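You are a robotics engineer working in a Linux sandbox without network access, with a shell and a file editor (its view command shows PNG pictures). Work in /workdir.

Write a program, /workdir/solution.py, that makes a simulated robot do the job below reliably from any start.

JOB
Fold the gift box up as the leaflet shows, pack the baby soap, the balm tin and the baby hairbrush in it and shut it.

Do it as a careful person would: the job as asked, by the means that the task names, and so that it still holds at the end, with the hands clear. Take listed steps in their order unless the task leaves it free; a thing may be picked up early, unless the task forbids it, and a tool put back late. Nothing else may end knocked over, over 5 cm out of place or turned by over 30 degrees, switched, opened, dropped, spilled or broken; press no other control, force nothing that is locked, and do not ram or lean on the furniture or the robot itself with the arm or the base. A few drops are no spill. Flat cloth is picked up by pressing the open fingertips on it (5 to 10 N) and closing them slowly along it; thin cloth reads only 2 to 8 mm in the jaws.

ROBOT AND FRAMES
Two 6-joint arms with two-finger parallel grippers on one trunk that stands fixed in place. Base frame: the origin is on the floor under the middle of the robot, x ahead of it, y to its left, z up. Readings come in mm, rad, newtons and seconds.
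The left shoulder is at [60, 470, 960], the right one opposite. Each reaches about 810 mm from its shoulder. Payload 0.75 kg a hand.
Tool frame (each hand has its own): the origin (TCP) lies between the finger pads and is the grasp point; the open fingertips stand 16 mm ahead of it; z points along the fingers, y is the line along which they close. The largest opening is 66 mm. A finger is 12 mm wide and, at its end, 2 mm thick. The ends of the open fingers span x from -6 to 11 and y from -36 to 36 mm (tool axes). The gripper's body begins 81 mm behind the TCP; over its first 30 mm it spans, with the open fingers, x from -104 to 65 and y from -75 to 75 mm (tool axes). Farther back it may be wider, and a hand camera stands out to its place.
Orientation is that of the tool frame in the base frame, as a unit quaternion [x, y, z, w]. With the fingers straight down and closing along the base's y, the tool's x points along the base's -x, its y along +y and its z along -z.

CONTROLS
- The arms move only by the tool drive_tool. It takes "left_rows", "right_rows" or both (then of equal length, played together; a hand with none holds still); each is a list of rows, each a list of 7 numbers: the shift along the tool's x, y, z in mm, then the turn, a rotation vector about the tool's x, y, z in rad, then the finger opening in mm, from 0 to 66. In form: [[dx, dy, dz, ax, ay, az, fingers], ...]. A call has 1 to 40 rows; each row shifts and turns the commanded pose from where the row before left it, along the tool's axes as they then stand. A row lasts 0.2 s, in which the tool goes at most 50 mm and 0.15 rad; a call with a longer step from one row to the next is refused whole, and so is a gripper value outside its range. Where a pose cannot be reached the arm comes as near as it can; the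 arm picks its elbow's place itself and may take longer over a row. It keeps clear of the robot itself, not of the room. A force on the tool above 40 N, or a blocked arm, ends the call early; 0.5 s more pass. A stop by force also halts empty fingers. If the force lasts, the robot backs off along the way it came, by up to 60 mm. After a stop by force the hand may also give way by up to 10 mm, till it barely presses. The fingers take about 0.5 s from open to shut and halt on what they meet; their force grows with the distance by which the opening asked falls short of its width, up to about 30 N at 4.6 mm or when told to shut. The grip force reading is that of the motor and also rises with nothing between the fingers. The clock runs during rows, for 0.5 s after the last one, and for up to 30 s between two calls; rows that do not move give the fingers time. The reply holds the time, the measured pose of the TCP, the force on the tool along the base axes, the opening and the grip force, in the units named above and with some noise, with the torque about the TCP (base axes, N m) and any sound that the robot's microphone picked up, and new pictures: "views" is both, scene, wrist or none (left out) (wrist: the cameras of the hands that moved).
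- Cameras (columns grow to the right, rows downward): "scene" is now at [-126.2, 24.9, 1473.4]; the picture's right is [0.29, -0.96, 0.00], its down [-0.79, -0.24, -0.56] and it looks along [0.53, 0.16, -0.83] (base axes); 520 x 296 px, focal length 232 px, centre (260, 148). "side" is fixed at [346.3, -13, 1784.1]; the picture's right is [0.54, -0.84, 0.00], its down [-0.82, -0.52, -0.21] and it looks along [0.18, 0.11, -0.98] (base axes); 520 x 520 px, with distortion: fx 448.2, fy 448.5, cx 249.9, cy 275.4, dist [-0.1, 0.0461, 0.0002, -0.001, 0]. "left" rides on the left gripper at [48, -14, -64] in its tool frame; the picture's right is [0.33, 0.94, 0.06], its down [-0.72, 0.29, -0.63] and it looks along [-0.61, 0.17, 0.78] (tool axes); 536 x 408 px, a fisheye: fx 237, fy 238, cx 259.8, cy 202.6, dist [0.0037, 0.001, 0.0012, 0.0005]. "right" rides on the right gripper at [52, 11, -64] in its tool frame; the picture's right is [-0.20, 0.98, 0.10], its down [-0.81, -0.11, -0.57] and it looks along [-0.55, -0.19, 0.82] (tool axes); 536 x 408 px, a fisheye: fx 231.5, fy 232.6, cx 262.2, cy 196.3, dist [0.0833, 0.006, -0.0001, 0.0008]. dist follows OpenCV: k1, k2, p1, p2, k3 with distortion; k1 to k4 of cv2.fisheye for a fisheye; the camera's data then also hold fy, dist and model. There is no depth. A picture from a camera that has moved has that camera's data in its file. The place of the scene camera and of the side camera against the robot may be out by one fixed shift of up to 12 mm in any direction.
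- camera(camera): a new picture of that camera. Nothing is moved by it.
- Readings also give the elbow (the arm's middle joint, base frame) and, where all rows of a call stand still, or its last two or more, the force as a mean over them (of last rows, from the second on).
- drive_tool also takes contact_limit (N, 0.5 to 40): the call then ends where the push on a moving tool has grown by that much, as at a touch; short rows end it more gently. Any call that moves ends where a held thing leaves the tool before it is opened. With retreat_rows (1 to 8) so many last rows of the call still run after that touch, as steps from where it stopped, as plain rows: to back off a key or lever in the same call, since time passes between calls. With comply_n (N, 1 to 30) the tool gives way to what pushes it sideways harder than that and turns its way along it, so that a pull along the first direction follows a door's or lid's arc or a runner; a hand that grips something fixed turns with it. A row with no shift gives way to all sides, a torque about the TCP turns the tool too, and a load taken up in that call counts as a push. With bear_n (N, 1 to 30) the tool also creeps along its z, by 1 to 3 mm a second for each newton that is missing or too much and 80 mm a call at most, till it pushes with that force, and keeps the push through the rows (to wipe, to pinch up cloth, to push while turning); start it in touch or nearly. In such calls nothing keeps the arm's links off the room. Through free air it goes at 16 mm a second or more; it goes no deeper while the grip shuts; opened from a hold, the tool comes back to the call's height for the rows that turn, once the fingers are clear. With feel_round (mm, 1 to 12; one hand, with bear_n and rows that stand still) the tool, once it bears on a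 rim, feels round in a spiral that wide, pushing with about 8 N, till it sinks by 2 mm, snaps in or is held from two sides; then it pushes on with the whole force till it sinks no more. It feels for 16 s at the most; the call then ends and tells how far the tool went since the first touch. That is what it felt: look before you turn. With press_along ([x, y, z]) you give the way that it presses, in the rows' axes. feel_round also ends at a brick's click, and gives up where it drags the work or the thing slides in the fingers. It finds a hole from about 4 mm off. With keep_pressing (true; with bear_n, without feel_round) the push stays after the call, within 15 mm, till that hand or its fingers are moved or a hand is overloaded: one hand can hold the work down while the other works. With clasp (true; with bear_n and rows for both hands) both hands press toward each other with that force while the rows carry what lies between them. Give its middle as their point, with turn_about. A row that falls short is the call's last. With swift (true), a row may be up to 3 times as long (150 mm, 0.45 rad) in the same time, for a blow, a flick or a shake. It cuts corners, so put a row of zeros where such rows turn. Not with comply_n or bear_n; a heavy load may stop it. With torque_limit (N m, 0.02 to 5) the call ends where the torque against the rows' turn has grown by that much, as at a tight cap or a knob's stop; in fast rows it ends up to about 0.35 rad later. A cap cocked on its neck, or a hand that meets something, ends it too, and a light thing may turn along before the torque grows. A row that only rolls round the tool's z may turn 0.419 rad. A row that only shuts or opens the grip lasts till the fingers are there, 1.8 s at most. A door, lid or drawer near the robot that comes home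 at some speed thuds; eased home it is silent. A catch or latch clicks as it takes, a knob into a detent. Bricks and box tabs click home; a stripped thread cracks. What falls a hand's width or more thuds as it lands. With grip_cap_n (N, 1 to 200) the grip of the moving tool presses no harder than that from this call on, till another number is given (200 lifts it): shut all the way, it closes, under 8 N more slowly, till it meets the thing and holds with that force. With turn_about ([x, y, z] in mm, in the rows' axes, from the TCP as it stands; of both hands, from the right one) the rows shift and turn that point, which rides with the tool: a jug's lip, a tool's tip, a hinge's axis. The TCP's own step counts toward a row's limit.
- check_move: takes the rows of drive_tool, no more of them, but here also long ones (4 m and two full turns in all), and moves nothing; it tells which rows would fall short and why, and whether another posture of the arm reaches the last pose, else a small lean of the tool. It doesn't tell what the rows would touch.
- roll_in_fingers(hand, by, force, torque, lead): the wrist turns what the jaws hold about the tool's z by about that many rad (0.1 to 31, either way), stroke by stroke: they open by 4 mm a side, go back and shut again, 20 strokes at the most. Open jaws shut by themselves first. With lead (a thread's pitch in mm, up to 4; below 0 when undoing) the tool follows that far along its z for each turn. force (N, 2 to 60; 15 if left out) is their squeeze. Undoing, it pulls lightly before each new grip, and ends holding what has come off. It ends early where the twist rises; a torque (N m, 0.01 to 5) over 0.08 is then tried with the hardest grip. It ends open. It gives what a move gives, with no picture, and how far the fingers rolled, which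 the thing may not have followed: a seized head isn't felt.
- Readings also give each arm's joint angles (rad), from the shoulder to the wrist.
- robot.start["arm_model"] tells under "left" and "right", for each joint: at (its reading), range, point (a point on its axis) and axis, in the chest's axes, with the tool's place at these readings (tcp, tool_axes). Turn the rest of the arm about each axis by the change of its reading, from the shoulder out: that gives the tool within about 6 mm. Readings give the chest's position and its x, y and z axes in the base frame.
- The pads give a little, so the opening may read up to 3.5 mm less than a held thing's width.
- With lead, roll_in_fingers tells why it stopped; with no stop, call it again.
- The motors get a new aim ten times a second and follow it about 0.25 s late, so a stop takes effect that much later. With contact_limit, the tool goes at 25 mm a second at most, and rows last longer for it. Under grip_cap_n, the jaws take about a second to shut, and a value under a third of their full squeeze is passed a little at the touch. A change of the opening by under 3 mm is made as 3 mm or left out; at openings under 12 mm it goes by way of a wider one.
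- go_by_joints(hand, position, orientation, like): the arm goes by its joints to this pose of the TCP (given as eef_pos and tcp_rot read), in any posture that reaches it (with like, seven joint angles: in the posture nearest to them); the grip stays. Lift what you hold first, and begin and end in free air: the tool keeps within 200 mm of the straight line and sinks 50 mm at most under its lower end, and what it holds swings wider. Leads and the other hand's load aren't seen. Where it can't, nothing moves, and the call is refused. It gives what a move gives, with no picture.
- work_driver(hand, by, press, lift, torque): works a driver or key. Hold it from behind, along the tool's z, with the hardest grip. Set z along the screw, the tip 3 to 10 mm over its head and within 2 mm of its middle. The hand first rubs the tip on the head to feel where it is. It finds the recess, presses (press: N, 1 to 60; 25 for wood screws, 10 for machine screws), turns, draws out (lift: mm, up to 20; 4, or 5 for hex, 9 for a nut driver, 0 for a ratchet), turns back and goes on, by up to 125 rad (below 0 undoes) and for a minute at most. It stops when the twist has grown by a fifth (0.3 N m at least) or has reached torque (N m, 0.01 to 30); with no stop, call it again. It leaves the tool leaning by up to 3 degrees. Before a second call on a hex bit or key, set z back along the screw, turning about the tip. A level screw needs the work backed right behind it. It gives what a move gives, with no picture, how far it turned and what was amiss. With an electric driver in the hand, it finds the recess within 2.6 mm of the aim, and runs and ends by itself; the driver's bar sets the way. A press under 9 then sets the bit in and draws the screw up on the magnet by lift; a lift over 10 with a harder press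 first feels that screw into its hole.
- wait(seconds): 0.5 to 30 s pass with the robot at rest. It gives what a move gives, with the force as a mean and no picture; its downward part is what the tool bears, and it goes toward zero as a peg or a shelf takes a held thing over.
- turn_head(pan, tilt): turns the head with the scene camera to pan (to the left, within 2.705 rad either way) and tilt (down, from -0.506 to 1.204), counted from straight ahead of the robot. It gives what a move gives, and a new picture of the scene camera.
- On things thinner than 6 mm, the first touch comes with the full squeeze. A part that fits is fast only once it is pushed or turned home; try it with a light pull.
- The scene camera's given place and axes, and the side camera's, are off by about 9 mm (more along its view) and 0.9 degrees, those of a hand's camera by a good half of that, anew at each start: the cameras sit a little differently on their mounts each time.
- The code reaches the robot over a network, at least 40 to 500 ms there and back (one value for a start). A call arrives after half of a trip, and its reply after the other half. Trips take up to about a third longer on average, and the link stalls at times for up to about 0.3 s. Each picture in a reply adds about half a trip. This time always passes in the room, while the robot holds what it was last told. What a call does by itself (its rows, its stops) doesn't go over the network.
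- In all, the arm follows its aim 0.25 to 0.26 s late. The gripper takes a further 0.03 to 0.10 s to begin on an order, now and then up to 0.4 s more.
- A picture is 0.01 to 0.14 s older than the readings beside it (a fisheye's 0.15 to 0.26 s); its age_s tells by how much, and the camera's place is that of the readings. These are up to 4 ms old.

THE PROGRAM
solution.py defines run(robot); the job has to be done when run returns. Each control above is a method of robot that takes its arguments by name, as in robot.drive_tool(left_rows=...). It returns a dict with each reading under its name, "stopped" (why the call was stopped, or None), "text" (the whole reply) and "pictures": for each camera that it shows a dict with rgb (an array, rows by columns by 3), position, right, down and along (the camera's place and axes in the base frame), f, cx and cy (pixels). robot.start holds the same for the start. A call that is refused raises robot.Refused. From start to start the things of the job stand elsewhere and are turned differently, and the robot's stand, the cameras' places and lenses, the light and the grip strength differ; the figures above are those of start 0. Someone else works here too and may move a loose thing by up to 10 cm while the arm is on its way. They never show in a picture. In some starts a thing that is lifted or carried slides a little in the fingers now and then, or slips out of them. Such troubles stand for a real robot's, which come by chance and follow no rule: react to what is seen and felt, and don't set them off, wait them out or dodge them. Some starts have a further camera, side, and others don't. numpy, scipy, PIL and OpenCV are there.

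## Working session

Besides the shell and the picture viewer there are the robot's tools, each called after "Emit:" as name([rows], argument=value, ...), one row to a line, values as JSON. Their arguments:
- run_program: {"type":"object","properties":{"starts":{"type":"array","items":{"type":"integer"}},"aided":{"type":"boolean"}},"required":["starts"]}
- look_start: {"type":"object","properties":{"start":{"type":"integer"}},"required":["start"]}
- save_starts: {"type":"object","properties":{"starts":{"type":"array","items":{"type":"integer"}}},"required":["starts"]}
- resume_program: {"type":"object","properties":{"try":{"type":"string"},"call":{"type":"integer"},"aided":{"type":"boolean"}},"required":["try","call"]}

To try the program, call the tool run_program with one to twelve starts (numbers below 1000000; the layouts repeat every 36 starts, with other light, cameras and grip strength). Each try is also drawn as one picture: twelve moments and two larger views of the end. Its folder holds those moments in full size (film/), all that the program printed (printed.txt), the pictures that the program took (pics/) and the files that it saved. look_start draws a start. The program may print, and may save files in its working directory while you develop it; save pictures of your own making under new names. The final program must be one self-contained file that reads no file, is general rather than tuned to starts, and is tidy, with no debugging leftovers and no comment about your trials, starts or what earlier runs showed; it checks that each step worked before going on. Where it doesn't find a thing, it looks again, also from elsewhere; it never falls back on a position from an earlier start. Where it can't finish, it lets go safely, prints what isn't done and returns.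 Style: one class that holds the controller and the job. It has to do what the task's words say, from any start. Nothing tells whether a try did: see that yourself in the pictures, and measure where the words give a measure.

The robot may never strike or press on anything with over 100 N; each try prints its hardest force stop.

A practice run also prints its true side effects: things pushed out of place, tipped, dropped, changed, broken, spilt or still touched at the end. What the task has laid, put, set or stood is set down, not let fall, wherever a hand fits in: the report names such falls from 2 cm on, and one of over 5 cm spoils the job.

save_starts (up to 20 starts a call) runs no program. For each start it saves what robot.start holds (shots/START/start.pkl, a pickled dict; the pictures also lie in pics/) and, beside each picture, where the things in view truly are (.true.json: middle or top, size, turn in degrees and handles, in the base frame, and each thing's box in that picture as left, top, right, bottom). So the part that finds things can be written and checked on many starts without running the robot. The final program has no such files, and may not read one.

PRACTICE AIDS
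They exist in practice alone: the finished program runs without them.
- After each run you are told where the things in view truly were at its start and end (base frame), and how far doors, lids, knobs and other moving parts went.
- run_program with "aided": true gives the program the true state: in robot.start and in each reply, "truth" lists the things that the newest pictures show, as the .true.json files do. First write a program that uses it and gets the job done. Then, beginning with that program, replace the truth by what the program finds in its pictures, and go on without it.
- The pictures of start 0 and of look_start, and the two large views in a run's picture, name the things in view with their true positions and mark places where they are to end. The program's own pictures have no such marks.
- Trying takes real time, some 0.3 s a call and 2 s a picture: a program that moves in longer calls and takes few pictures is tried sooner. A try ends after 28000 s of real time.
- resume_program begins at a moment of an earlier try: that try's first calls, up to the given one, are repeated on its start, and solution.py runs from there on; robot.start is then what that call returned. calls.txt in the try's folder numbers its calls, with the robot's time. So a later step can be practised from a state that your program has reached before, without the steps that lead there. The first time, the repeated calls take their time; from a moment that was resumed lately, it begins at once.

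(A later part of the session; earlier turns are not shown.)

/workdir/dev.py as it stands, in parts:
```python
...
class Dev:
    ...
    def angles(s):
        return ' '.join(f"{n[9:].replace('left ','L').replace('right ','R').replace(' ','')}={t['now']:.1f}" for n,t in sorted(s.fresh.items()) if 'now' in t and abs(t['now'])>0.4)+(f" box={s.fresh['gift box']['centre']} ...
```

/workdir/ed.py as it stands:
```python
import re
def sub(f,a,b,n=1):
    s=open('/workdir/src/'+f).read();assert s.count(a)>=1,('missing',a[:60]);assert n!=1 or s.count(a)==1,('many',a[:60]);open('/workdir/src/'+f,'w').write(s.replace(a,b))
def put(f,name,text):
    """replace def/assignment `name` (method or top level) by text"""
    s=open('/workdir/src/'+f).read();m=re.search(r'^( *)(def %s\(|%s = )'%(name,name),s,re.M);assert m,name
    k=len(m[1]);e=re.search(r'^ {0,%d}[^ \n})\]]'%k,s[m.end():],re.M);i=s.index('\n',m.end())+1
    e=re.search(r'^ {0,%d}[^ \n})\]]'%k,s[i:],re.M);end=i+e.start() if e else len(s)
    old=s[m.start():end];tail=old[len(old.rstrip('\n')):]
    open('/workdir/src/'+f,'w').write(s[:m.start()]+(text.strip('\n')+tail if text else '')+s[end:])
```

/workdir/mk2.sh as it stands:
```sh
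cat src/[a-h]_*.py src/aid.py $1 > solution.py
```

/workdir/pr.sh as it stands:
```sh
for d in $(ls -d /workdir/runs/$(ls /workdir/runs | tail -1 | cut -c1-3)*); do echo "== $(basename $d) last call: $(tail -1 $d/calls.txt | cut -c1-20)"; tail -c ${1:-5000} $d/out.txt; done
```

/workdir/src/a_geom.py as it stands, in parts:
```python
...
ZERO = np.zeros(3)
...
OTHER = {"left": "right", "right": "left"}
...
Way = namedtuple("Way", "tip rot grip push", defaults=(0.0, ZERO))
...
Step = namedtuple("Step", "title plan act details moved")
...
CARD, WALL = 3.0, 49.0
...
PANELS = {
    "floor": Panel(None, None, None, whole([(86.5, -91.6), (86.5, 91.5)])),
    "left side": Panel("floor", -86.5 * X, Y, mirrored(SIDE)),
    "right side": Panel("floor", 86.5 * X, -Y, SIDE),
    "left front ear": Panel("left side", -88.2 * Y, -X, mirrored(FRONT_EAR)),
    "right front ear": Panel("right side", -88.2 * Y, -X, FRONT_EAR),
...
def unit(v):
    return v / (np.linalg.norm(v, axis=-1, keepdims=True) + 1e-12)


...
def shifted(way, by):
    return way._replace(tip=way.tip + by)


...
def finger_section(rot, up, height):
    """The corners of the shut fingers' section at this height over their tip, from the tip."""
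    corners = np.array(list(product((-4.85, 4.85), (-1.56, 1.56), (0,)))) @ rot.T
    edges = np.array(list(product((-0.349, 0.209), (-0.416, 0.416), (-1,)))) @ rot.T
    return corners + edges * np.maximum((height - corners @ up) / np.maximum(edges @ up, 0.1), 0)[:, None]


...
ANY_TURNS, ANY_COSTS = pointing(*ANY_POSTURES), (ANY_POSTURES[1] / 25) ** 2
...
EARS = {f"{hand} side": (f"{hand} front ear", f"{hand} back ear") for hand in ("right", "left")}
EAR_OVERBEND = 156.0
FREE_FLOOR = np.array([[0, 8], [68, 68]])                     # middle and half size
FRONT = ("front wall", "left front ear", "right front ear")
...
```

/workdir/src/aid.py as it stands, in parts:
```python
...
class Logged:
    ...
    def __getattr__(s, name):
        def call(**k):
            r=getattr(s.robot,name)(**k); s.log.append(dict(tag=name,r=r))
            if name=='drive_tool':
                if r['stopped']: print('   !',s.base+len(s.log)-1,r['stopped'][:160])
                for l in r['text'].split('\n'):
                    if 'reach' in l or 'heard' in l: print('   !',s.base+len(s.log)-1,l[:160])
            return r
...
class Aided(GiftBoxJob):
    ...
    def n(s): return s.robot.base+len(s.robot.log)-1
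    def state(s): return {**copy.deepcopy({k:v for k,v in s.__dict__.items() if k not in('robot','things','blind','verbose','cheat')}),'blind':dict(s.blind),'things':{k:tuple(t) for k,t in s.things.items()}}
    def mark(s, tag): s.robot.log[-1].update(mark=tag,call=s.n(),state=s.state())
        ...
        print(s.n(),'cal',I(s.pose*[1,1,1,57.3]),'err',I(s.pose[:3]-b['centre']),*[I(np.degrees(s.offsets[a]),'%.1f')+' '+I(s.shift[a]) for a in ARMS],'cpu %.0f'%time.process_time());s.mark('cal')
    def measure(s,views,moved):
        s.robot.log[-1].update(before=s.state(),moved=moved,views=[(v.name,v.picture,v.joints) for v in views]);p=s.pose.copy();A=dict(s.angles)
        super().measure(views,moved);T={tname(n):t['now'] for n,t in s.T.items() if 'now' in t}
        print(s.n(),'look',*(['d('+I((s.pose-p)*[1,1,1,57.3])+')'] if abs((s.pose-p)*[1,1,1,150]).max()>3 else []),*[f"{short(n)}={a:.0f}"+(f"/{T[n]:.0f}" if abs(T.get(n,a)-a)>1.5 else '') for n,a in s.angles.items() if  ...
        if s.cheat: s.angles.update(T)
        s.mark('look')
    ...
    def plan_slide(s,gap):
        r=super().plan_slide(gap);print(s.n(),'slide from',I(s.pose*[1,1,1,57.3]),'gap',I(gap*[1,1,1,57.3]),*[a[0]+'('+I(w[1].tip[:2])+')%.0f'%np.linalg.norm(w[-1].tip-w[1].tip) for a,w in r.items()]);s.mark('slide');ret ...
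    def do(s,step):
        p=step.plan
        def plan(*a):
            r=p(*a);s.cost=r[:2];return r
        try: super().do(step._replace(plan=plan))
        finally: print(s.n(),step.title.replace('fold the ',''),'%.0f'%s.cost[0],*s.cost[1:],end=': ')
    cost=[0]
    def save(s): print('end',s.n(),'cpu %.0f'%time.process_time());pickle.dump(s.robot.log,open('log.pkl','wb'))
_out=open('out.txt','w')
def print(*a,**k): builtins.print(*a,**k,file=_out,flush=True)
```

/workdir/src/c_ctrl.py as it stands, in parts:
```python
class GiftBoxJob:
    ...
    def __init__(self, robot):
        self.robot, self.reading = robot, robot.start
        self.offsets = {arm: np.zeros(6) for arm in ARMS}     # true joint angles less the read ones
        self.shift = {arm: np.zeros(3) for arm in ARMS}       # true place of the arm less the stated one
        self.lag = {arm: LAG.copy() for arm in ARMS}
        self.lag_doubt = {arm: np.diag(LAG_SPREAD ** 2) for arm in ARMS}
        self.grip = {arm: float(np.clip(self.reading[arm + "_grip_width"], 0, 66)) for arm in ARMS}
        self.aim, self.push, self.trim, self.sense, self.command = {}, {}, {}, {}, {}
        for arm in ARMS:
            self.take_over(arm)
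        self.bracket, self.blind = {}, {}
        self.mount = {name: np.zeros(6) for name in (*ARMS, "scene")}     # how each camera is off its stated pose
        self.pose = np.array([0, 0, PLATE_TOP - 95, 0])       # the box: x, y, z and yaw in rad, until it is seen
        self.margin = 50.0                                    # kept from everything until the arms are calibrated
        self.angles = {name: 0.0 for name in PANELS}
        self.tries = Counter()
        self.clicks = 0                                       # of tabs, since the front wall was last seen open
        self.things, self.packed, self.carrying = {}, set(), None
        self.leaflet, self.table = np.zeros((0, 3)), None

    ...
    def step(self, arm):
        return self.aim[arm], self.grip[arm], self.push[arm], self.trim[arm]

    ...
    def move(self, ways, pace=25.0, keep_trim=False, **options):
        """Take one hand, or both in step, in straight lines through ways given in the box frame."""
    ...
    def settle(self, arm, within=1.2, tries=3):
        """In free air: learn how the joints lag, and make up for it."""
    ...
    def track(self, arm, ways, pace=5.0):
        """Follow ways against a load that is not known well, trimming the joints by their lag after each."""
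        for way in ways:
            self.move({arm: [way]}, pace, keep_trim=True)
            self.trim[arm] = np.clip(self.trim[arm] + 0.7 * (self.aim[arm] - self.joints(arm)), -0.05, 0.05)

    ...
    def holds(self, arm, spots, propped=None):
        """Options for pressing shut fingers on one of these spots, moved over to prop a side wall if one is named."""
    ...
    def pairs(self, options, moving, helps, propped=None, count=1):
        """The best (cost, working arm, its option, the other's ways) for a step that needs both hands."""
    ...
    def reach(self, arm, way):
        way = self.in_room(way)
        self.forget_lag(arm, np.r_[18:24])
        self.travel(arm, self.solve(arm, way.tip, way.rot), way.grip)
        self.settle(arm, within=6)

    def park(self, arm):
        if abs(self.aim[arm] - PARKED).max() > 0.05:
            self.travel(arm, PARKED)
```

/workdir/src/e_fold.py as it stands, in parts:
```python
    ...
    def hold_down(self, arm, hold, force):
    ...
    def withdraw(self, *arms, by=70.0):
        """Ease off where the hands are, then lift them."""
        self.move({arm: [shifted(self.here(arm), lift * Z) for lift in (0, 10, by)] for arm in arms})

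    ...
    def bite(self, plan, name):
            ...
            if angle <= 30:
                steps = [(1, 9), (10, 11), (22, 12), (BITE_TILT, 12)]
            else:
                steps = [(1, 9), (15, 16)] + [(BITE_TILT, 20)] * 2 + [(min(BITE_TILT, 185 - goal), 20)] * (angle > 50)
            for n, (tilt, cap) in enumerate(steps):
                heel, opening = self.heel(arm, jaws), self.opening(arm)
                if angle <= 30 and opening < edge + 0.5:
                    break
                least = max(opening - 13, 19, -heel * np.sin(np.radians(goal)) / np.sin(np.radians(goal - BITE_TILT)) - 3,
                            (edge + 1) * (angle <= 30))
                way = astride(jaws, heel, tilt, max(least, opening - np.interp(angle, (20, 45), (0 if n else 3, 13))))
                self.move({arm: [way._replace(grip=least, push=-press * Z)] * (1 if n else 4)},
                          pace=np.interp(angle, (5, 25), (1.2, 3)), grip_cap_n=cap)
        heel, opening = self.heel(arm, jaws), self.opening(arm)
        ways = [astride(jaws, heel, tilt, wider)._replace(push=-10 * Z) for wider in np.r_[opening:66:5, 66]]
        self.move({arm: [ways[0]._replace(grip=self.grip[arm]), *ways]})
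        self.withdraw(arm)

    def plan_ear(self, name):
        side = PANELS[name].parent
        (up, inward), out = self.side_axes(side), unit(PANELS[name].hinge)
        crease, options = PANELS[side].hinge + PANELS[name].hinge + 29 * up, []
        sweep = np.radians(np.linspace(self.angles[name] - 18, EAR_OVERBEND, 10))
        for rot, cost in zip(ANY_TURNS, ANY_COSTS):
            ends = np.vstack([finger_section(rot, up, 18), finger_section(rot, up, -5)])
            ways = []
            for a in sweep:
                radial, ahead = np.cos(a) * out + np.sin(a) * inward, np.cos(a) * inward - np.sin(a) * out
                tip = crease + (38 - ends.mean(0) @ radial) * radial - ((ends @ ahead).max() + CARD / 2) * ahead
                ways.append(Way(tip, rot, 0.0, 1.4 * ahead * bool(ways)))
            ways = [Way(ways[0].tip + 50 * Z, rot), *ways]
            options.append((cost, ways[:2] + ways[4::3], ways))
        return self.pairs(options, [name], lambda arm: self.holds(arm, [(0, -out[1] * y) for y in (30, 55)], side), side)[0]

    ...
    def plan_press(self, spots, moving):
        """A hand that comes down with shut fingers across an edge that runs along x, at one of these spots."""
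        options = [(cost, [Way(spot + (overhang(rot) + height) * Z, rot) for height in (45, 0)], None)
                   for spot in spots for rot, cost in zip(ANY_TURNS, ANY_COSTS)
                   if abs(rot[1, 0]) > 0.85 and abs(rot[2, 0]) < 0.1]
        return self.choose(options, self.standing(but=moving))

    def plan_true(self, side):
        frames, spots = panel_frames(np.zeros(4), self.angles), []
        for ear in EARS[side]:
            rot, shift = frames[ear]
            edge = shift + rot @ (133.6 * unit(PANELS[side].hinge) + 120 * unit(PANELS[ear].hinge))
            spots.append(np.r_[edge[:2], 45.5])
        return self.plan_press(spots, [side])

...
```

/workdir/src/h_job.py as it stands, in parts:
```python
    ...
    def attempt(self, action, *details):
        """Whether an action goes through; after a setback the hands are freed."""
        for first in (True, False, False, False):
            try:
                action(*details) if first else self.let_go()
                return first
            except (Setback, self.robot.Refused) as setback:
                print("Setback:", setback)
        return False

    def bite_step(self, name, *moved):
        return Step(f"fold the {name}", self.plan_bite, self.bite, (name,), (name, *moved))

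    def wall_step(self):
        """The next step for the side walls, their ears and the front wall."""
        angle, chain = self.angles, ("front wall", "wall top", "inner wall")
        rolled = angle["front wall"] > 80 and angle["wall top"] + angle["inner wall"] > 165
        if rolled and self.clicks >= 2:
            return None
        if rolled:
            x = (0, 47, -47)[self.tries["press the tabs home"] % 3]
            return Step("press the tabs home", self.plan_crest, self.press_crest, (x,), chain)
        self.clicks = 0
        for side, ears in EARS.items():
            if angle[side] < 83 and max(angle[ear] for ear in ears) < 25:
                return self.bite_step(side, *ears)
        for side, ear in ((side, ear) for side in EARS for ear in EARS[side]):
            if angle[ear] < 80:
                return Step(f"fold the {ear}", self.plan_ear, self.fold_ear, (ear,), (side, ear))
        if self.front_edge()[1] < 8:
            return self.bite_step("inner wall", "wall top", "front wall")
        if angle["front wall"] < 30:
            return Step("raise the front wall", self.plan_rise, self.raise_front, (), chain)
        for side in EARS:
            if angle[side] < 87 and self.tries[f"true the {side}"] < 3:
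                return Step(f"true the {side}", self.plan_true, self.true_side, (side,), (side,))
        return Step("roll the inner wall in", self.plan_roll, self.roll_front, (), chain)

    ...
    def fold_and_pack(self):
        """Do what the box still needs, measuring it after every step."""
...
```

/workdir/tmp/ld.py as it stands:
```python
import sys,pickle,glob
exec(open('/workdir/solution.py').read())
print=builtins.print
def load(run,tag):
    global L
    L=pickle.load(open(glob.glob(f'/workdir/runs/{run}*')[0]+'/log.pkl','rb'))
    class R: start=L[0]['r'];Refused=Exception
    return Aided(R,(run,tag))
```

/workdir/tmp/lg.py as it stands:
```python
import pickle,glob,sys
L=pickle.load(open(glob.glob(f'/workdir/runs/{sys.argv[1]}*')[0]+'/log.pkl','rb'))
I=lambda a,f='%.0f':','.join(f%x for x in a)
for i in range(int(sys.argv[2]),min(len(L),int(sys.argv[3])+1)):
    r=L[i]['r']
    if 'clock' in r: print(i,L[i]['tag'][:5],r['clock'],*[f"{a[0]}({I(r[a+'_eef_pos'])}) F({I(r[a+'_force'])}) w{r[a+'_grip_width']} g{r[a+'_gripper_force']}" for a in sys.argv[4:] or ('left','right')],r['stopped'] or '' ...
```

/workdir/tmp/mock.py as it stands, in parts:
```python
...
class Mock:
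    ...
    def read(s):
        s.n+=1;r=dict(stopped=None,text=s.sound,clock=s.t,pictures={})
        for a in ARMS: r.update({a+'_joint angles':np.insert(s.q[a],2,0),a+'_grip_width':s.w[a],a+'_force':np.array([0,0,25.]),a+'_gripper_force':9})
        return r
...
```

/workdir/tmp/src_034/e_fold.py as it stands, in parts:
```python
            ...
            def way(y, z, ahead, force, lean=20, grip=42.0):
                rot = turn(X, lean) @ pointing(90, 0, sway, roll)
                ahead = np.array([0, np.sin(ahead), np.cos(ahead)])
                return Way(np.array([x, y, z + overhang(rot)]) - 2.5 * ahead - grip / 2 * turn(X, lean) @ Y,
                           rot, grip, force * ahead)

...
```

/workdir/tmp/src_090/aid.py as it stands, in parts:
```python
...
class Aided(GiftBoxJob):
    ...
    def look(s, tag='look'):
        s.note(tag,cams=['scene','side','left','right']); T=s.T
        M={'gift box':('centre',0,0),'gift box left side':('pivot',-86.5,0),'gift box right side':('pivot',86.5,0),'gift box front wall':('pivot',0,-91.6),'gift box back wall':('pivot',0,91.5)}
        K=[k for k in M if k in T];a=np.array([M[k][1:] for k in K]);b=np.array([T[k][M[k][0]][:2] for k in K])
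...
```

```bash
cd /workdir; sh pr.sh
```

```text
== 094_start14 last call: 110 242.7 s drive_to
34 cal 424,141,733,40 err 4,2,-1 0.1,0.2,-0.2,-1.0,-3.0,2.5 -10,1,-0 -0.7,-0.3,0.2,2.2,1.3,-1.0 8,-0,1 cpu 3
39 see soap 546,-210,348 0.75 err -1,-2,-1
51 laid soap 390,-370,0
57 see tin 426,-202,0 0.67 err -1,-1,-104
73 laid tin 390,-450,45
79 see brush None 0.41 None
82 see brush 305,-136,258 0.48 err -3,-1,0
94 laid brush 490,-370,90
99 slide from 424,141,733,40 gap -9,-121,0,-40 l(50,280)202 r(-50,-170)182
   ! 110 stopped in row 7 (left hand): the force on the tool passed its limit at 41 N (the readings are from after the stop); the commanded pose is now the measured one
2:] for arm, ways in strokes.items()}, pace=6)
    ~~~~~~~~~^^^^^^^^^^^^^^^^^^^^^^^^^^^^^^^^^^^^^^^^^^^^^^^^^^^^^^^^^^
  File "solution.py", line 1711, in move
    super().move(ways,*a,**k)
    ~~~~~~~~~~~~^^^^^^^^^^^^^
  File "solution.py", line 604, in move
    self.drive(steps, **options)
    ~~~~~~~~~~^^^^^^^^^^^^^^^^^^
  File "solution.py", line 566, in drive
    raise Setback(stop or "a pose was out of reach")
<run_path>.Setback: stopped in row 7 (left hand): the force on the tool passed its limit at 41 N (the readings are from after the stop); the commanded pose is now the measured one

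end 110 cpu 23
== 094_start3 last call: 938 2200.5 s camera
34 cal 487,33,738,-6 err 0,-3,-2 1.0,0.0,0.3,-3.0,0.8,-3.5 4,-1,1 0.2,-0.1,0.2,-1.2,1.2,-0.4 4,1,-1 cpu 3
39 see tin 306,-160,0 0.65 err 1,2,95
52 laid tin 390,-370,0
57 slide from 487,33,738,-6 gap -87,-53,0,-9 l(0,280)75 r(0,-170)124
127 cal 412,-16,738,-14 err 1,-2,-2 0.8,0.0,0.4,-3.0,0.8,-3.5 4,-2,1 0.2,-0.0,0.2,-1.4,1.2,-0.4 3,2,-1 cpu 19
139 right side 1 right: 149 look rs=2
162 right side 1 right: 172 look rs=17
183 right side 1 right: 193 look rs=30 rbe=-3/0
207 right side 1 right: 217 look rs=37 rbe=-4/0
229 right side 1 right: 239 look rs=64
253 right side 1 right: 263 look rs=80
278 right side 1 right: 288 look d(-4,1,-0,-0) rs=85 rfe=-7 rbe=-7
303 left side 3 right: 313 look ls=17
327 left side 3 right: 337 look ls=27
348 left side 3 right: 358 look ls=33/35
369 left side 3 right: 378 look d(4,1,-0,-0) ls=62
393 left side 2 right: 403 look d(5,1,-0,0) ls=79
418 left side 1 right: 428 look d(4,-0,-0,0) ls=84 lfe=-7 lbe=-8
440 right front ear 2 right: 451 look rs=80 rfe=89/84
463 right back ear 7 left: 474 look rs=74 rfe=88/84 rbe=52/85
488 left front ear 5 right: 499 look ls=74 lfe=86/83
514 left back ear 5 left: 525 look ls=70 lbe=85
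540 inner wall 4 right: 550 look iw=12/10
569 raise the front wall 1 right: 580 look rfe=89/84 fw=43 wt=5/1 iw=14/23
588 true the right side 0 right: 598 look d(4,-3,-0,1) rs=85 lfe=86/83
606 true the right side 0 right: 616 look rs=85
624 true the right side 0 right: 634 look rs=85
639 true the left side 0 left: 649 look ls=82 lfe=86/83 lbe=84/80
654 true the left side 0 left: 664 look ls=85 lfe=87/83 lbe=80/73
676 left back ear 6 left: 687 look ls=73 lfe=87/83 lbe=88
692 true the left side 0 left: 702 look d(-8,2,-0,-0) ls=85 lfe=86/83 lbe=88/81
   ! 718 stopped in row 3 (right hand): the force on the tool passed its limit at 44 N (the readings are from after the stop); the commanded pose is now the measured one
718 roll the inner wall in 3 right: Setback: stopped in row 3 (right hand): the force on the tool passed its limit at 44 N (the readings are from after the stop); the commanded pose is now the measured one
734 look d(3,5,-0,1) rs=81 fw=69/53 wt=1/25
779 roll the inner wall in 3 right: 790 look d(-2,-5,-0,-2) fw=62/54 iw=26/78
   ! 804 stopped in row 5 (right hand): the held thing left the tool; the commanded pose is now the measured one
   ! 810 stopped in row 4 (right hand): the held thing left the tool; the commanded pose is now the measured one
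837 roll the inner wall in 3 right: 848 look fw=53 wt=29/32
   ! 863 stopped in row 4 (right hand): the held thing left the tool; the commanded pose is now the measured one
   ! 869 stopped in row 3 (right hand): the held thing left the tool; the commanded pose is now the measured one
895 roll the inner wall in 3 right: 906 look d(2,-4,-0,0) fw=55
   ! 923 stopped in row 2 (right hand): the force on the tool passed its limit at 44 N (the readings are from after the stop); the commanded pose is now the measured one
923 roll the inner wall in 3 right: Setback: stopped in row 2 (right hand): the force on the tool passed its limit at 44 N (the readings are from after the stop); the commanded pose is now the measured one
938 look fw=53 wt=24
Traceback (most recent call last):
  File "solution.py", line 1748, in run
    j.survey();j.arrange();j.calibrate(8,[150,220]);j.fold_and_pack()
                                                    ~~~~~~~~~~~~~~~^^
  File "solution.py", line 1668, in fold_and_pack
    raise Setback(f"could not {step.title}")
<run_path>.Setback: could not roll the inner wall in

end 938 cpu 86
== 094_start6 last call: 981 2414.4 s camera
34 cal 440,80,743,-24 err 0,4,-3 -0.1,0.2,0.2,-0.7,-1.5,-3.9 -5,3,-0 0.5,0.0,-0.3,0.6,0.8,2.0 7,-1,-0 cpu 3
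39 see tin 462,-184,0 0.74 err 4,2,-37
50 laid tin 390,-370,0
56 see soap 309,-120,122 0.74 err -0,1,0
69 laid soap 490,-370,180
75 see brush 620,-51,308 0.56 err 4,0,1
89 laid brush 410,-450,0
94 slide from 440,80,743,-24 gap 20,-120,0,24 l(0,280)134 r(0,-170)161
109 slide from 460,-27,743,-3 gap -0,-13,0,3 l(0,280)19 r(0,-170)16
177 cal 463,-40,745,-0 err 2,2,-1 -0.2,0.0,0.1,-0.7,-1.5,-3.8 -5,1,0 0.3,-0.4,0.1,0.6,1.0,1.8 7,0,-1 cpu 36
179 slide from 463,-40,745,-0 gap -33,-60,0,0 l(0,280)69 r(0,-170)69
201 look
214 right side 4 right: 224 look rs=14/13
237 right side 3 right: 247 look rs=25
258 right side 3 right: 268 look rs=36
282 right side 3 right: 292 look rs=60
305 right side 3 right: 315 look d(-3,0,-0,-0) rs=79
328 right side 2 right: 338 look d(-7,0,-0,-1) rs=83
351 left side 0 right: 361 look d(4,1,0,-0) ls=18
372 left side 0 right: 382 look ls=29
395 left side 0 right: 405 look ls=39
417 left side 0 right: 427 look d(4,2,-0,0) ls=64
439 left side 0 right: 449 look d(7,2,-0,0) ls=80
462 left side 0 right: 472 look d(4,1,-0,0) ls=90/88 lfe=-20 lbe=-18
484 right front ear 15 right: 495 look rs=75 rfe=86/82
509 right back ear 16 left: 520 look rs=70 rfe=85/82 rbe=83/85
533 left front ear 7 right: 544 look ls=79 lfe=88/84
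556 left back ear 3 left: 567 look d(1,-2,0,-2) ls=75 lbe=88
582 inner wall 5 right: 592 look iw=13/10
610 raise the front wall 7 right: 621 look d(0,3,-0,1) lfe=88/84 rfe=85/82 fw=41/39 wt=4/1 iw=17/26
628 true the right side 0 right: 638 look rs=81 lfe=87/84 rfe=86/82
643 true the right side 0 right: 653 look d(4,-1,-0,1) rs=83 lfe=87/84 iw=22/26
659 true the right side 0 right: 669 look rs=83 lfe=88/84 rfe=85/82
676 true the left side 0 left: 686 look ls=86 rfe=85/82 lbe=83
693 true the left side 0 left: 703 look ls=90 rfe=85/82
   ! 720 stopped in row 3 (right hand): the force on the tool passed its limit at 45 N (the readings are from after the stop); the commanded pose is now the measured one
720 roll the inner wall in 6 right: Setback: stopped in row 3 (right hand): the force on the tool passed its limit at 45 N (the readings are from after the stop); the commanded pose is now the measured one
735 look d(-5,-0,0,-1) ls=87/71 rs=72/69 lfe=84/89 rfe=86/89 fw=63/59 wt=7/18 iw=35/26
742 true the left side 0 left: 752 look ls=87 lbe=76
765 left back ear 11 left: 776 look ls=83 lbe=88
   ! 792 stopped in row 2 (right hand): the force on the tool passed its limit at 44 N (the readings are from after the stop); the commanded pose is now the measured one
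792 roll the inner wall in 7 right: Setback: stopped in row 2 (right hand): the force on the tool passed its limit at 44 N (the readings are from after the stop); the commanded pose is now the measured one
808 look ls=78 rs=77 fw=59 wt=16/22 iw=33/26
   ! 825 stopped in row 4 (right hand): the held thing left the tool; the commanded pose is now the measured one
855 roll the inner wall in 6 right: 866 look d(-1,-5,-0,1) ls=86 rs=82/84 fw=66/60 wt=27/21 iw=28/75
912 roll the inner wall in 6 right: 923 look d(0,-7,-0,2) fw=61
   ! 940 stopped in row 3 (right hand): the held thing left the tool; the commanded pose is now the measured one
969 roll the inner wall in 7 right: 981 look d(-3,-5,-0,-0) fw=60
Traceback (most recent call last):
  File "solution.py", line 1748, in run
    j.survey();j.arrange();j.calibrate(8,[150,220]);j.fold_and_pack()
                                                    ~~~~~~~~~~~~~~~^^
  File "solution.py", line 1668, in fold_and_pack
    raise Setback(f"could not {step.title}")
<run_path>.Setback: could not roll the inner wall in

end 981 cpu 111
```

```bash
cd /workdir; python3 tmp/lg.py 094_start14 100 110;python3 tmp/lg.py 094_start3 705 718 right; python3 tmp/lg.py 094_start6 712 720 right
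```

```text
100 drive 222.4 l(281,387,821) F(0,0,2) w0.0 g25.9 r(264,-419,1083) F(1,0,-0) w29.4 g0.0 
101 drive 224.1 l(284,387,757) F(1,-1,1) w0.0 g26.2 r(264,-419,1083) F(1,0,2) w29.4 g0.2 
102 drive 226.2 l(282,388,752) F(-5,1,27) w0.0 g26.0 r(264,-419,1083) F(1,-0,0) w29.4 g0.2 
103 drive 230.8 l(282,388,752) F(-3,0,25) w0.0 g25.8 r(487,-13,822) F(-2,-2,0) w0.0 g22.5 
104 drive 232.5 l(282,388,752) F(-4,1,25) w0.0 g25.7 r(486,-18,760) F(0,-0,1) w0.0 g22.8 
105 drive 234.0 l(282,388,752) F(-3,1,24) w0.0 g25.9 r(489,-20,757) F(-3,-4,0) w0.0 g22.9 
106 drive 235.3 l(282,388,752) F(-4,0,25) w0.0 g25.8 r(489,-20,757) F(-1,-1,1) w0.0 g22.4 
107 drive 236.7 l(282,388,752) F(-2,0,24) w0.0 g26.4 r(489,-20,757) F(-1,-1,-0) w0.0 g22.4 
108 drive 238.8 l(282,388,752) F(-5,0,19) w0.0 g25.7 r(488,-20,753) F(-3,-2,24) w0.0 g22.2 
109 drive 240.6 l(284,388,752) F(-9,2,15) w0.0 g24.9 r(487,-21,753) F(6,5,22) w0.0 g22.1 
110 drive 242.7 l(308,381,752) F(3,0,2) w0.3 g0.9 r(470,-43,756) F(-2,-3,1) w0.0 g22.6 stopped in row 7 (left hand): the force on the tool passed its limit at 41 N (the readings are from after the stop); the commanded pose is now the measured one
705 drive 1685.2 r(261,-419,1088) F(1,0,1) w66.0 g0.1 
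706 drive 1687.3 r(261,-419,1088) F(1,1,1) w66.0 g0.1 
707 drive 1690.4 r(403,-218,853) F(-0,-1,2) w44.0 g0.1 
708 drive 1692.1 r(406,-217,795) F(0,1,1) w44.0 g0.0 
709 drive 1694.5 r(414,-181,796) F(-2,-3,1) w44.0 g0.0 
710 drive 1696.2 r(416,-172,802) F(-0,-0,-2) w44.0 g0.2 
711 drive 1697.9 r(420,-158,808) F(-4,-2,2) w43.7 g0.1 
712 drive 1699.5 r(425,-147,812) F(-3,-3,1) w43.7 g0.1 
713 drive 1701.0 r(424,-135,811) F(-2,-5,2) w43.7 g0.1 
714 drive 1702.4 r(426,-129,808) F(-4,-8,6) w43.7 g0.1 
715 drive 1703.9 r(428,-123,801) F(-4,-6,8) w44.0 g0.1 
716 drive 1705.6 r(433,-114,800) F(-6,-7,14) w44.0 g0.1 
717 drive 1707.2 r(438,-103,804) F(-12,-13,26) w38.4 g0.0 
718 drive 1708.4 r(440,-99,805) F(1,-0,7) w38.8 g0.0 stopped in row 3 (right hand): the force on the tool passed its limit at 44 N (the readings are from after the stop); the commanded pose is now the measured one
712 drive 1787.7 r(481,-244,801) F(0,0,-1) w43.7 g0.0 
713 drive 1789.8 r(483,-232,808) F(-0,-1,-2) w43.6 g0.0 
714 drive 1791.8 r(485,-216,812) F(-2,-3,1) w43.7 g0.0 
715 drive 1793.4 r(483,-202,811) F(-2,-5,2) w43.4 g0.2 
716 drive 1795.0 r(484,-198,809) F(-4,-8,6) w43.4 g0.1 
717 drive 1796.5 r(484,-190,805) F(-3,-5,11) w43.9 g0.7 
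718 drive 1798.5 r(485,-183,802) F(-7,-7,17) w44.1 g1.1 
719 drive 1800.3 r(491,-172,806) F(-14,-11,26) w39.1 g0.0 
720 drive 1801.5 r(493,-170,808) F(0,0,6) w39.3 g0.3 stopped in row 3 (right hand): the force on the tool passed its limit at 45 N (the readings are from after the stop); the commanded pose is now the measured one
```

```bash
cd /workdir && python3 - <<'E'
from ed import *
sub('e_fold.py',"least = max(opening - 13, 19,","least = max(opening - 13, 13 if angle > 70 and name in EARS else 19,")
sub('h_job.py',"angle[side] < 83","angle[side] < 90")
E
cat > x.py <<'E'
def run(robot):
    j=Aided(robot,('094_start3',263));j.cheat=True
    r=j.roll_front
    def roll(p):
        j.verbose=True
        try: r(p)
        finally: j.verbose=False;j.tries['roll the inner wall in']+=4
    j.roll_front=roll
    try:
        j.fold_and_pack()
    except Exception:
        import traceback;print(traceback.format_exc()[-200:])
    j.save()
E
sed -i 's/print("Setback:", setback)/print("Setback:", str(setback).split("(the")[0])/' src/h_job.py; sed -i "s/r\['stopped'\]\[:160\]/r['stopped'][11:].replace('the force on the tool passed its limit at ','').split(';')[0].split('(the')[0]/" src/aid.py; sh mk2.sh x.py
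```

```text
(no output)
```

Emit:
resume_program(try="094_start3", call=263, aided=true)

```text
start 3: the program crashed; ended at 1019 s after 184 calls; force stops 1, the hardest at 42 N; side effects: none; picture: runs/095_start3/film.png
truly, at the start (base frame, mm): gift box middle [487.0, 36.0, 740.0], turned -6.0 degrees; baby soap middle [311.0, -304.0, 749.0], turned -60.0 degrees; gift box inside top [487.0, 37.0, 741.0], turned -6.0 degrees; balm tin middle [305.0, -159.0, 749.0], turned -95.0 degrees; baby hairbrush middle [569.0, -261.0, 748.0], turned -168.0 degrees; gift box left side middle [376.0, 47.0, 740.0], turned to 0.0 degrees (shut 90.0, open 0.0); gift box left front ear middle [365.0, -70.0, 740.0], turned to -0.0 degrees (shut 90.0, open 0.0); gift box left back ear middle [388.0, 162.0, 740.0], turned to 0.0 degrees (shut 90.0, open 0.0); gift box front wall middle [475.0, -80.0, 740.0], turned to -0.0 degrees (shut 90.0, open 0.0); gift box wall top middle [472.0, -108.0, 740.0], turned to -0.0 degrees (shut 90.0, open 0.0); gift box back wall middle [498.0, 151.0, 740.0], turned to -0.0 degrees (shut 90.0, open 0.0); gift box inner wall middle [470.0, -135.0, 740.0], turned to 0.0 degrees (shut 90.0, open 0.0); gift box right side middle [597.0, 24.0, 740.0], turned to 0.0 degrees (shut 90.0, open 0.0); gift box left lid wing middle [409.0, 275.0, 740.0], turned to 0.0 degrees (shut 90.0, open 0.0); gift box right front ear middle [585.0, -92.0, 740.0], turned to -0.0 degrees (shut 90.0, open 0.0); gift box lid middle [510.0, 262.0, 740.0], turned to 0.0 degrees (shut 90.0, open 0.0)
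truly, at the end (base frame, mm): gift box middle [364.0, 1.0, 740.0], turned -19.0 degrees; baby soap middle [311.0, -304.0, 749.0], turned -60.0 degrees; gift box inside top [364.0, 3.0, 742.0], turned -19.0 degrees; balm tin middle [392.0, -368.0, 749.0], turned -95.0 degrees; baby hairbrush middle [569.0, -261.0, 748.0], turned -168.0 degrees; gift box lid middle [437.0, 217.0, 740.0], turned to 0.0 degrees (shut 90.0, open 0.0); gift box back wall middle [401.0, 111.0, 740.0], turned to -0.0 degrees (shut 90.0, open 0.0); gift box left lid wing middle [342.0, 252.0, 740.0], turned to 0.1 degrees (shut 90.0, open 0.0); gift box left back ear middle [296.0, 147.0, 740.0], turned to 0.0 degrees (shut 90.0, open 0.0); gift box right back ear middle [491.0, 79.0, 764.0], turned to -18.2 degrees (shut 90.0, open 0.0); gift box right lid wing middle [534.0, 187.0, 740.0], turned to 0.1 degrees (shut 90.0, open 0.0); gift box lid flap middle [471.0, 317.0, 740.0], turned to 0.0 degrees (shut 90.0, open 0.0); gift box left side middle [259.0, 37.0, 740.0], turned to 0.1 degrees (shut 90.0, open 0.0); gift box right side middle [446.0, -27.0, 765.0], turned to 89.5 degrees (shut 90.0, open 0.0); gift box front wall middle [326.0, -109.0, 740.0], turned to 0.0 degrees (shut 90.0, open 0.0); gift box left front ear middle [221.0, -74.0, 740.0], turned to 0.0 degrees (shut 90.0, open 0.0)
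truly, parts that move: gift box left side turns from 90 (shut) to 0 (open) degrees: 0 at the start, 0 to 0.1 on the way, 0.1 at the end; gift box left front ear turns from 90 (shut) to 0 (open) degrees: -0 at the start, -0 to -0 on the way, 0 at the end; gift box left back ear turns from 90 (shut) to 0 (open) degrees: 0 at the start, 0 to 0 on the way, 0 at the end; gift box front wall turns from 90 (shut) to 0 (open) degrees: -0 at the start, -0 to 0.1 on the way, 0 at the end; gift box wall top turns from 90 (shut) to 0 (open) degrees: -0 at the start, -0.1 to -0 on the way, -0.1 at the end; gift box back wall turns from 90 (shut) to 0 (open) degrees: -0 at the start, -0 to 0.1 on the way, -0 at the end; gift box inner wall turns from 90 (shut) to 0 (open) degrees: 0 at the start, 0 to 0.1 on the way, 0.1 at the end; gift box right side turns from 90 (shut) to 0 (open) degrees: 0 at the start, 0 to 149.7 on the way, 89.5 at the end
Traceback (most recent call last):
  File "solution.py", line 1757, in run
    j.save()
    ~~~~~~^^
  File "solution.py", line 1742, in save
    def save(s): print('end',s.n(),'cpu %.0f'%time.process_time());pickle.dump(s.robot.log,open('log.pkl','wb'))
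                                                                   ~~~~~~~~~~~^^^^^^^^^^^^^^^^^^^^^^^^^^^^^^^^^^
AttributeError: Can't get local object 'run.<locals>.roll'
```

```bash
cd /workdir; sh pr.sh 9000
```

```text
== 095_start3 last call: 447 1019.0 s camera
278 right side 1 right: 288 look d(-4,3,-0,-1) rs=84 rbe=-5
300 right side 1 right: 309 look rs=86 rfe=-10 rbe=-9
321 right side 1 right: 330 look rs=87 rfe=-12
344 right side 1 right: 353 look rs=88
368 right side 1 right: 377 look rs=89
389 right side 1 right: 398 look rs=89
413 right side 1 right: 422 look rs=89
   ! 435 row 5 (right hand): 42 N 
435 right side 1 right: Setback: stopped in row 5 (right hand): the force on the tool passed its limit at 42 N 
447 look rs=90 rfe=-19/-18
54, in run
    j.fold_and_pack()
    ~~~~~~~~~~~~~~~^^
  File "solution.py", line 1668, in fold_and_pack
    raise Setback(f"could not {step.title}")
<run_path>.Setback: could not fold the right side

end 447 cpu 16
```

```bash
cd /workdir && python3 - <<'E'
from ed import *
f='e_fold.py'
sub(f,"13 if angle > 70 and name in EARS else 19,","19,")
sub(f,'''    def plan_ear(self, name):''','''    def plan_side(self, side):
        crease, out, options = PANELS[side].hinge, unit(PANELS[side].hinge), []
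        sweep = np.r_[self.angles[side] - 14, np.linspace(self.angles[side], 140, 7), np.linspace(140, self.overbend["side"], 3)[1:]]
        for y, (rot, cost) in product((-35, 0, 35), zip(ANY_TURNS, ANY_COSTS)):
            if rot[:, 2] @ out < 0.4:
                ways = []
                for angle, a in zip(sweep, np.radians(sweep)):
                    radial, ahead = np.cos(a) * out + np.sin(a) * Z, np.cos(a) * Z - np.sin(a) * out
                    ends = np.vstack([finger_section(rot, Z, 9), finger_section(rot, Z, -5)])
                    corner = ends[(ends @ ahead).argmax()]
                    tip = crease + y * Y + (39 - (angle > 115) * corner @ radial) * radial - (corner @ ahead + CARD / 2) * ahead
                    ways.append(Way(tip, rot, 0.0, np.interp(angle, (138, 155), (6, 17)) * ahead * bool(ways)))
                ways = [Way(ways[0].tip + 50 * Z, rot), *ways]
                options.append((cost + abs(y) / 50, ways[:2] + ways[4::3], ways))
        return self.pairs(options, [side], lambda arm: self.holds(arm, product(-out[0] * np.array([5, 40]), (-55, 0, 55))))[0]

    def fold_side(self, plan, _):
        """Sweep a half-raised side wall far over, while the other hand holds the floor down."""
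        _, arm, (_, _, ways), hold = plan
        self.park(arm)
        self.hold_down(OTHER[arm], hold, 18)
        self.reach(arm, ways[0])
        self.settle(arm, within=2.5)
        self.move({arm: ways[1:2]}, pace=15)
        self.move({arm: ways[2:-3]}, pace=7)
        self.track(arm, ways[-3:] + ways[-1:])
        self.move({arm: [way._replace(push=ZERO) for way in ways[-3:-8:-1]]}, pace=8)
        self.withdraw(arm, by=55)
        self.withdraw(OTHER[arm])

    def plan_ear(self, name):''')
sub(f,"EAR_OVERBEND",'self.overbend["ear"]')
sub('a_geom.py',"EAR_OVERBEND = 156.0\n","")
sub('c_ctrl.py',"        self.tries = Counter()\n","        self.tries, self.overbend = Counter(), {\"side\": 156.0, \"ear\": 168.0}\n")
sub('h_job.py','''            if angle[side] < 90 and max(angle[ear] for ear in ears) < 25:
                return self.bite_step(side, *ears)
''','''            if angle[side] < 50:
                return self.bite_step(side)
            if angle[side] < 89 and max(angle[ear] for ear in ears) < 25:
                return Step(f"set the {side} upright", self.plan_side, self.fold_side, (side,), (side, *ears))
''')
sub(f,"for ear in EARS[side]:\n            rot, shift = frames[ear]","for ear in EARS[side][::-1]:\n            rot, shift = frames[ear]")
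sub(f,"options = [(cost, [Way(spot + (overhang","options = [(cost + 4 * rank, [Way(spot + (overhang")
sub(f,"for spot in spots for rot, cost in zip(ANY_TURNS, ANY_COSTS)\n","for rank, spot in enumerate(spots) for rot, cost in zip(ANY_TURNS, ANY_COSTS)\n")
sub('aid.py',"not in('robot','things','blind','verbose','cheat')","not in('robot','things','blind','verbose','cheat','loud','last_step')")
sub('aid.py',"        try: super().do(step._replace(plan=plan))\n        finally: print(","        if s.last_step and s.tries[s.last_step[0]]>s.last_step[1]: raise SystemError('halt')\n        s.verbose=any(w in step.title for w in s.loud)\n        try: super().do(step._replace(plan=plan))\n        finally: s.verbose=False;print(")
sub('aid.py',"    cost=[0]\n","    cost=[0];loud=();last_step=None\n")
sub('aid.py',"p=s.pose.copy();A=dict(s.angles)","p=s.was;A=dict(s.angles)")
sub('aid.py',"    def measure(","    def look(s,*a): s.was=s.pose.copy();return super().look(*a)\n    def measure(")
E
cat > x.py <<'E'
def run(robot):
    j=Aided(robot,('094_start3',239));j.cheat=True;j.loud=['set the right','roll'];j.last_step=('roll the inner wall in',1)
    try:
        j.fold_and_pack()
    except Exception:
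        import traceback;print(traceback.format_exc()[-200:])
    j.save()
E
sh mk2.sh x.py; python3 - <<'E'
exec(open('/workdir/tmp/ld.py').read())
for r,c,s in(('094_start3',239,'right side'),('094_start3',378,'left side'),('094_start6',292,'right side'),('094_start6',427,'left side')):
    j=load(r,c);t=time.time();p=j.plan_side(s);print(p[:2],p[2][2][0].rot[:,2],p[3][1].tip,time.time()-t)
    if c==239: print(np.array([w.tip for w in p[2][2]]).T)
E
```

```text
(np.float64(1.2436734693877551), 'right') [-0.13  0.22 -0.97] [-40.    55.     2.76] 0.7384426593780518
[[120.71 120.71 113.38 104.74  94.69  83.94  74.04  66.81  60.39  57.02  54.28]
 [-35.   -35.   -35.   -35.   -35.   -35.   -35.   -35.   -35.   -35.   -35.  ]
 [ 72.32  22.32  30.37  35.81  38.94  39.35  37.21  32.5   26.82  22.54  17.84]]
(np.float64(0.883673469387755), 'right') [ 0.    0.26 -0.97] [40.   55.    2.09] 0.7840969562530518
(np.float64(1.0451020408163265), 'right') [ 0.22  0.13 -0.97] [-40.    55.     3.56] 0.45276856422424316
(np.float64(1.1500000000000001), 'left') [-0.   -0.26 -0.97] [ 40.  -55.    1.5] 0.5978202819824219
```

```bash
cd /workdir && python3 - <<'E'
from ed import *
sub('e_fold.py','''                ways = [Way(ways[0].tip + 50 * Z, rot), *ways]
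                options.append((cost + abs(y) / 50''','''                ways = [shifted(ways[0], 13 * out + 50 * Z), shifted(ways[0], 13 * out), *ways[1:]]
                options.append((cost + abs(y) / 50''')
E
sh mk2.sh x.py
```

```text
(no output)
```

Emit:
resume_program(try="094_start3", call=239, aided=true)

```text
start 3: the program ran to its end; ended at 2674 s after 979 calls; force stops 0; side effects: none; picture: runs/096_start3/film.png
truly, at the start (base frame, mm): gift box middle [487.0, 36.0, 740.0], turned -6.0 degrees; baby soap middle [311.0, -304.0, 749.0], turned -60.0 degrees; gift box inside top [487.0, 37.0, 741.0], turned -6.0 degrees; balm tin middle [305.0, -159.0, 749.0], turned -95.0 degrees; baby hairbrush middle [569.0, -261.0, 748.0], turned -168.0 degrees; gift box left side middle [376.0, 47.0, 740.0], turned to 0.0 degrees (shut 90.0, open 0.0); gift box left front ear middle [365.0, -70.0, 740.0], turned to -0.0 degrees (shut 90.0, open 0.0); gift box left back ear middle [388.0, 162.0, 740.0], turned to 0.0 degrees (shut 90.0, open 0.0); gift box front wall middle [475.0, -80.0, 740.0], turned to -0.0 degrees (shut 90.0, open 0.0); gift box wall top middle [472.0, -108.0, 740.0], turned to -0.0 degrees (shut 90.0, open 0.0); gift box back wall middle [498.0, 151.0, 740.0], turned to -0.0 degrees (shut 90.0, open 0.0); gift box inner wall middle [470.0, -135.0, 740.0], turned to 0.0 degrees (shut 90.0, open 0.0); gift box right side middle [597.0, 24.0, 740.0], turned to 0.0 degrees (shut 90.0, open 0.0); gift box left lid wing middle [409.0, 275.0, 740.0], turned to 0.0 degrees (shut 90.0, open 0.0); gift box right front ear middle [585.0, -92.0, 740.0], turned to -0.0 degrees (shut 90.0, open 0.0); gift box lid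 middle [510.0, 262.0, 740.0], turned to 0.0 degrees (shut 90.0, open 0.0)
truly, at the end (base frame, mm): gift box middle [417.0, -22.0, 740.0], turned -15.0 degrees; baby soap middle [311.0, -304.0, 749.0], turned -60.0 degrees; gift box inside top [418.0, -21.0, 741.0], turned -15.0 degrees; balm tin middle [392.0, -368.0, 749.0], turned -95.0 degrees; baby hairbrush middle [412.0, -28.0, 752.0], turned -17.0 degrees; gift box left lid wing middle [392.0, 201.0, 815.0], turned to 94.0 degrees (shut 90.0, open 0.0); gift box lid middle [472.0, 185.0, 797.0], turned to -1.0 degrees (shut 90.0, open 0.0); gift box lid flap middle [492.0, 262.0, 852.0], turned to 64.6 degrees (shut 90.0, open 0.0); gift box right lid wing middle [548.0, 161.0, 815.0], turned to 97.1 degrees (shut 90.0, open 0.0); gift box left back ear middle [383.0, 77.0, 764.0], turned to 92.5 degrees (shut 90.0, open 0.0); gift box back wall middle [446.0, 88.0, 751.0], turned to 25.3 degrees (shut 90.0, open 0.0); gift box right back ear middle [496.0, 46.0, 764.0], turned to 93.3 degrees (shut 90.0, open 0.0); gift box left side middle [334.0, -1.0, 765.0], turned to 91.5 degrees (shut 90.0, open 0.0); gift box right side middle [500.0, -44.0, 765.0], turned to 91.5 degrees (shut 90.0, open 0.0); gift box wall top middle [395.0, -108.0, 789.0], turned to 90.9 degrees (shut 90.0, open 0.0); gift box inner wall middle [396.0, -104.0, 765.0], turned to 88.2 degrees (shut 90.0, open 0.0)
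truly, parts that move: gift box left side turns from 90 (shut) to 0 (open) degrees: 0 at the start, 0 to 160.6 on the way, 91.5 at the end; gift box left front ear turns from 90 (shut) to 0 (open) degrees: -0 at the start, -77.2 to 166 on the way, 89.6 at the end; gift box left back ear turns from 90 (shut) to 0 (open) degrees: 0 at the start, -77.1 to 168.6 on the way, 92.5 at the end; gift box front wall turns from 90 (shut) to 0 (open) degrees: -0 at the start, -0.1 to 91.2 on the way, 89.4 at the end; gift box wall top turns from 90 (shut) to 0 (open) degrees: -0 at the start, -0.1 to 98.4 on the way, 90.9 at the end; gift box back wall turns from 90 (shut) to 0 (open) degrees: -0 at the start, -0.5 to 83.7 on the way, 25.3 at the end; gift box inner wall turns from 90 (shut) to 0 (open) degrees: 0 at the start, 0 to 108.8 on the way, 88.2 at the end; gift box right side turns from 90 (shut) to 0 (open) degrees: 0 at the start, 0 to 160.5 on the way, 91.5 at the end
```

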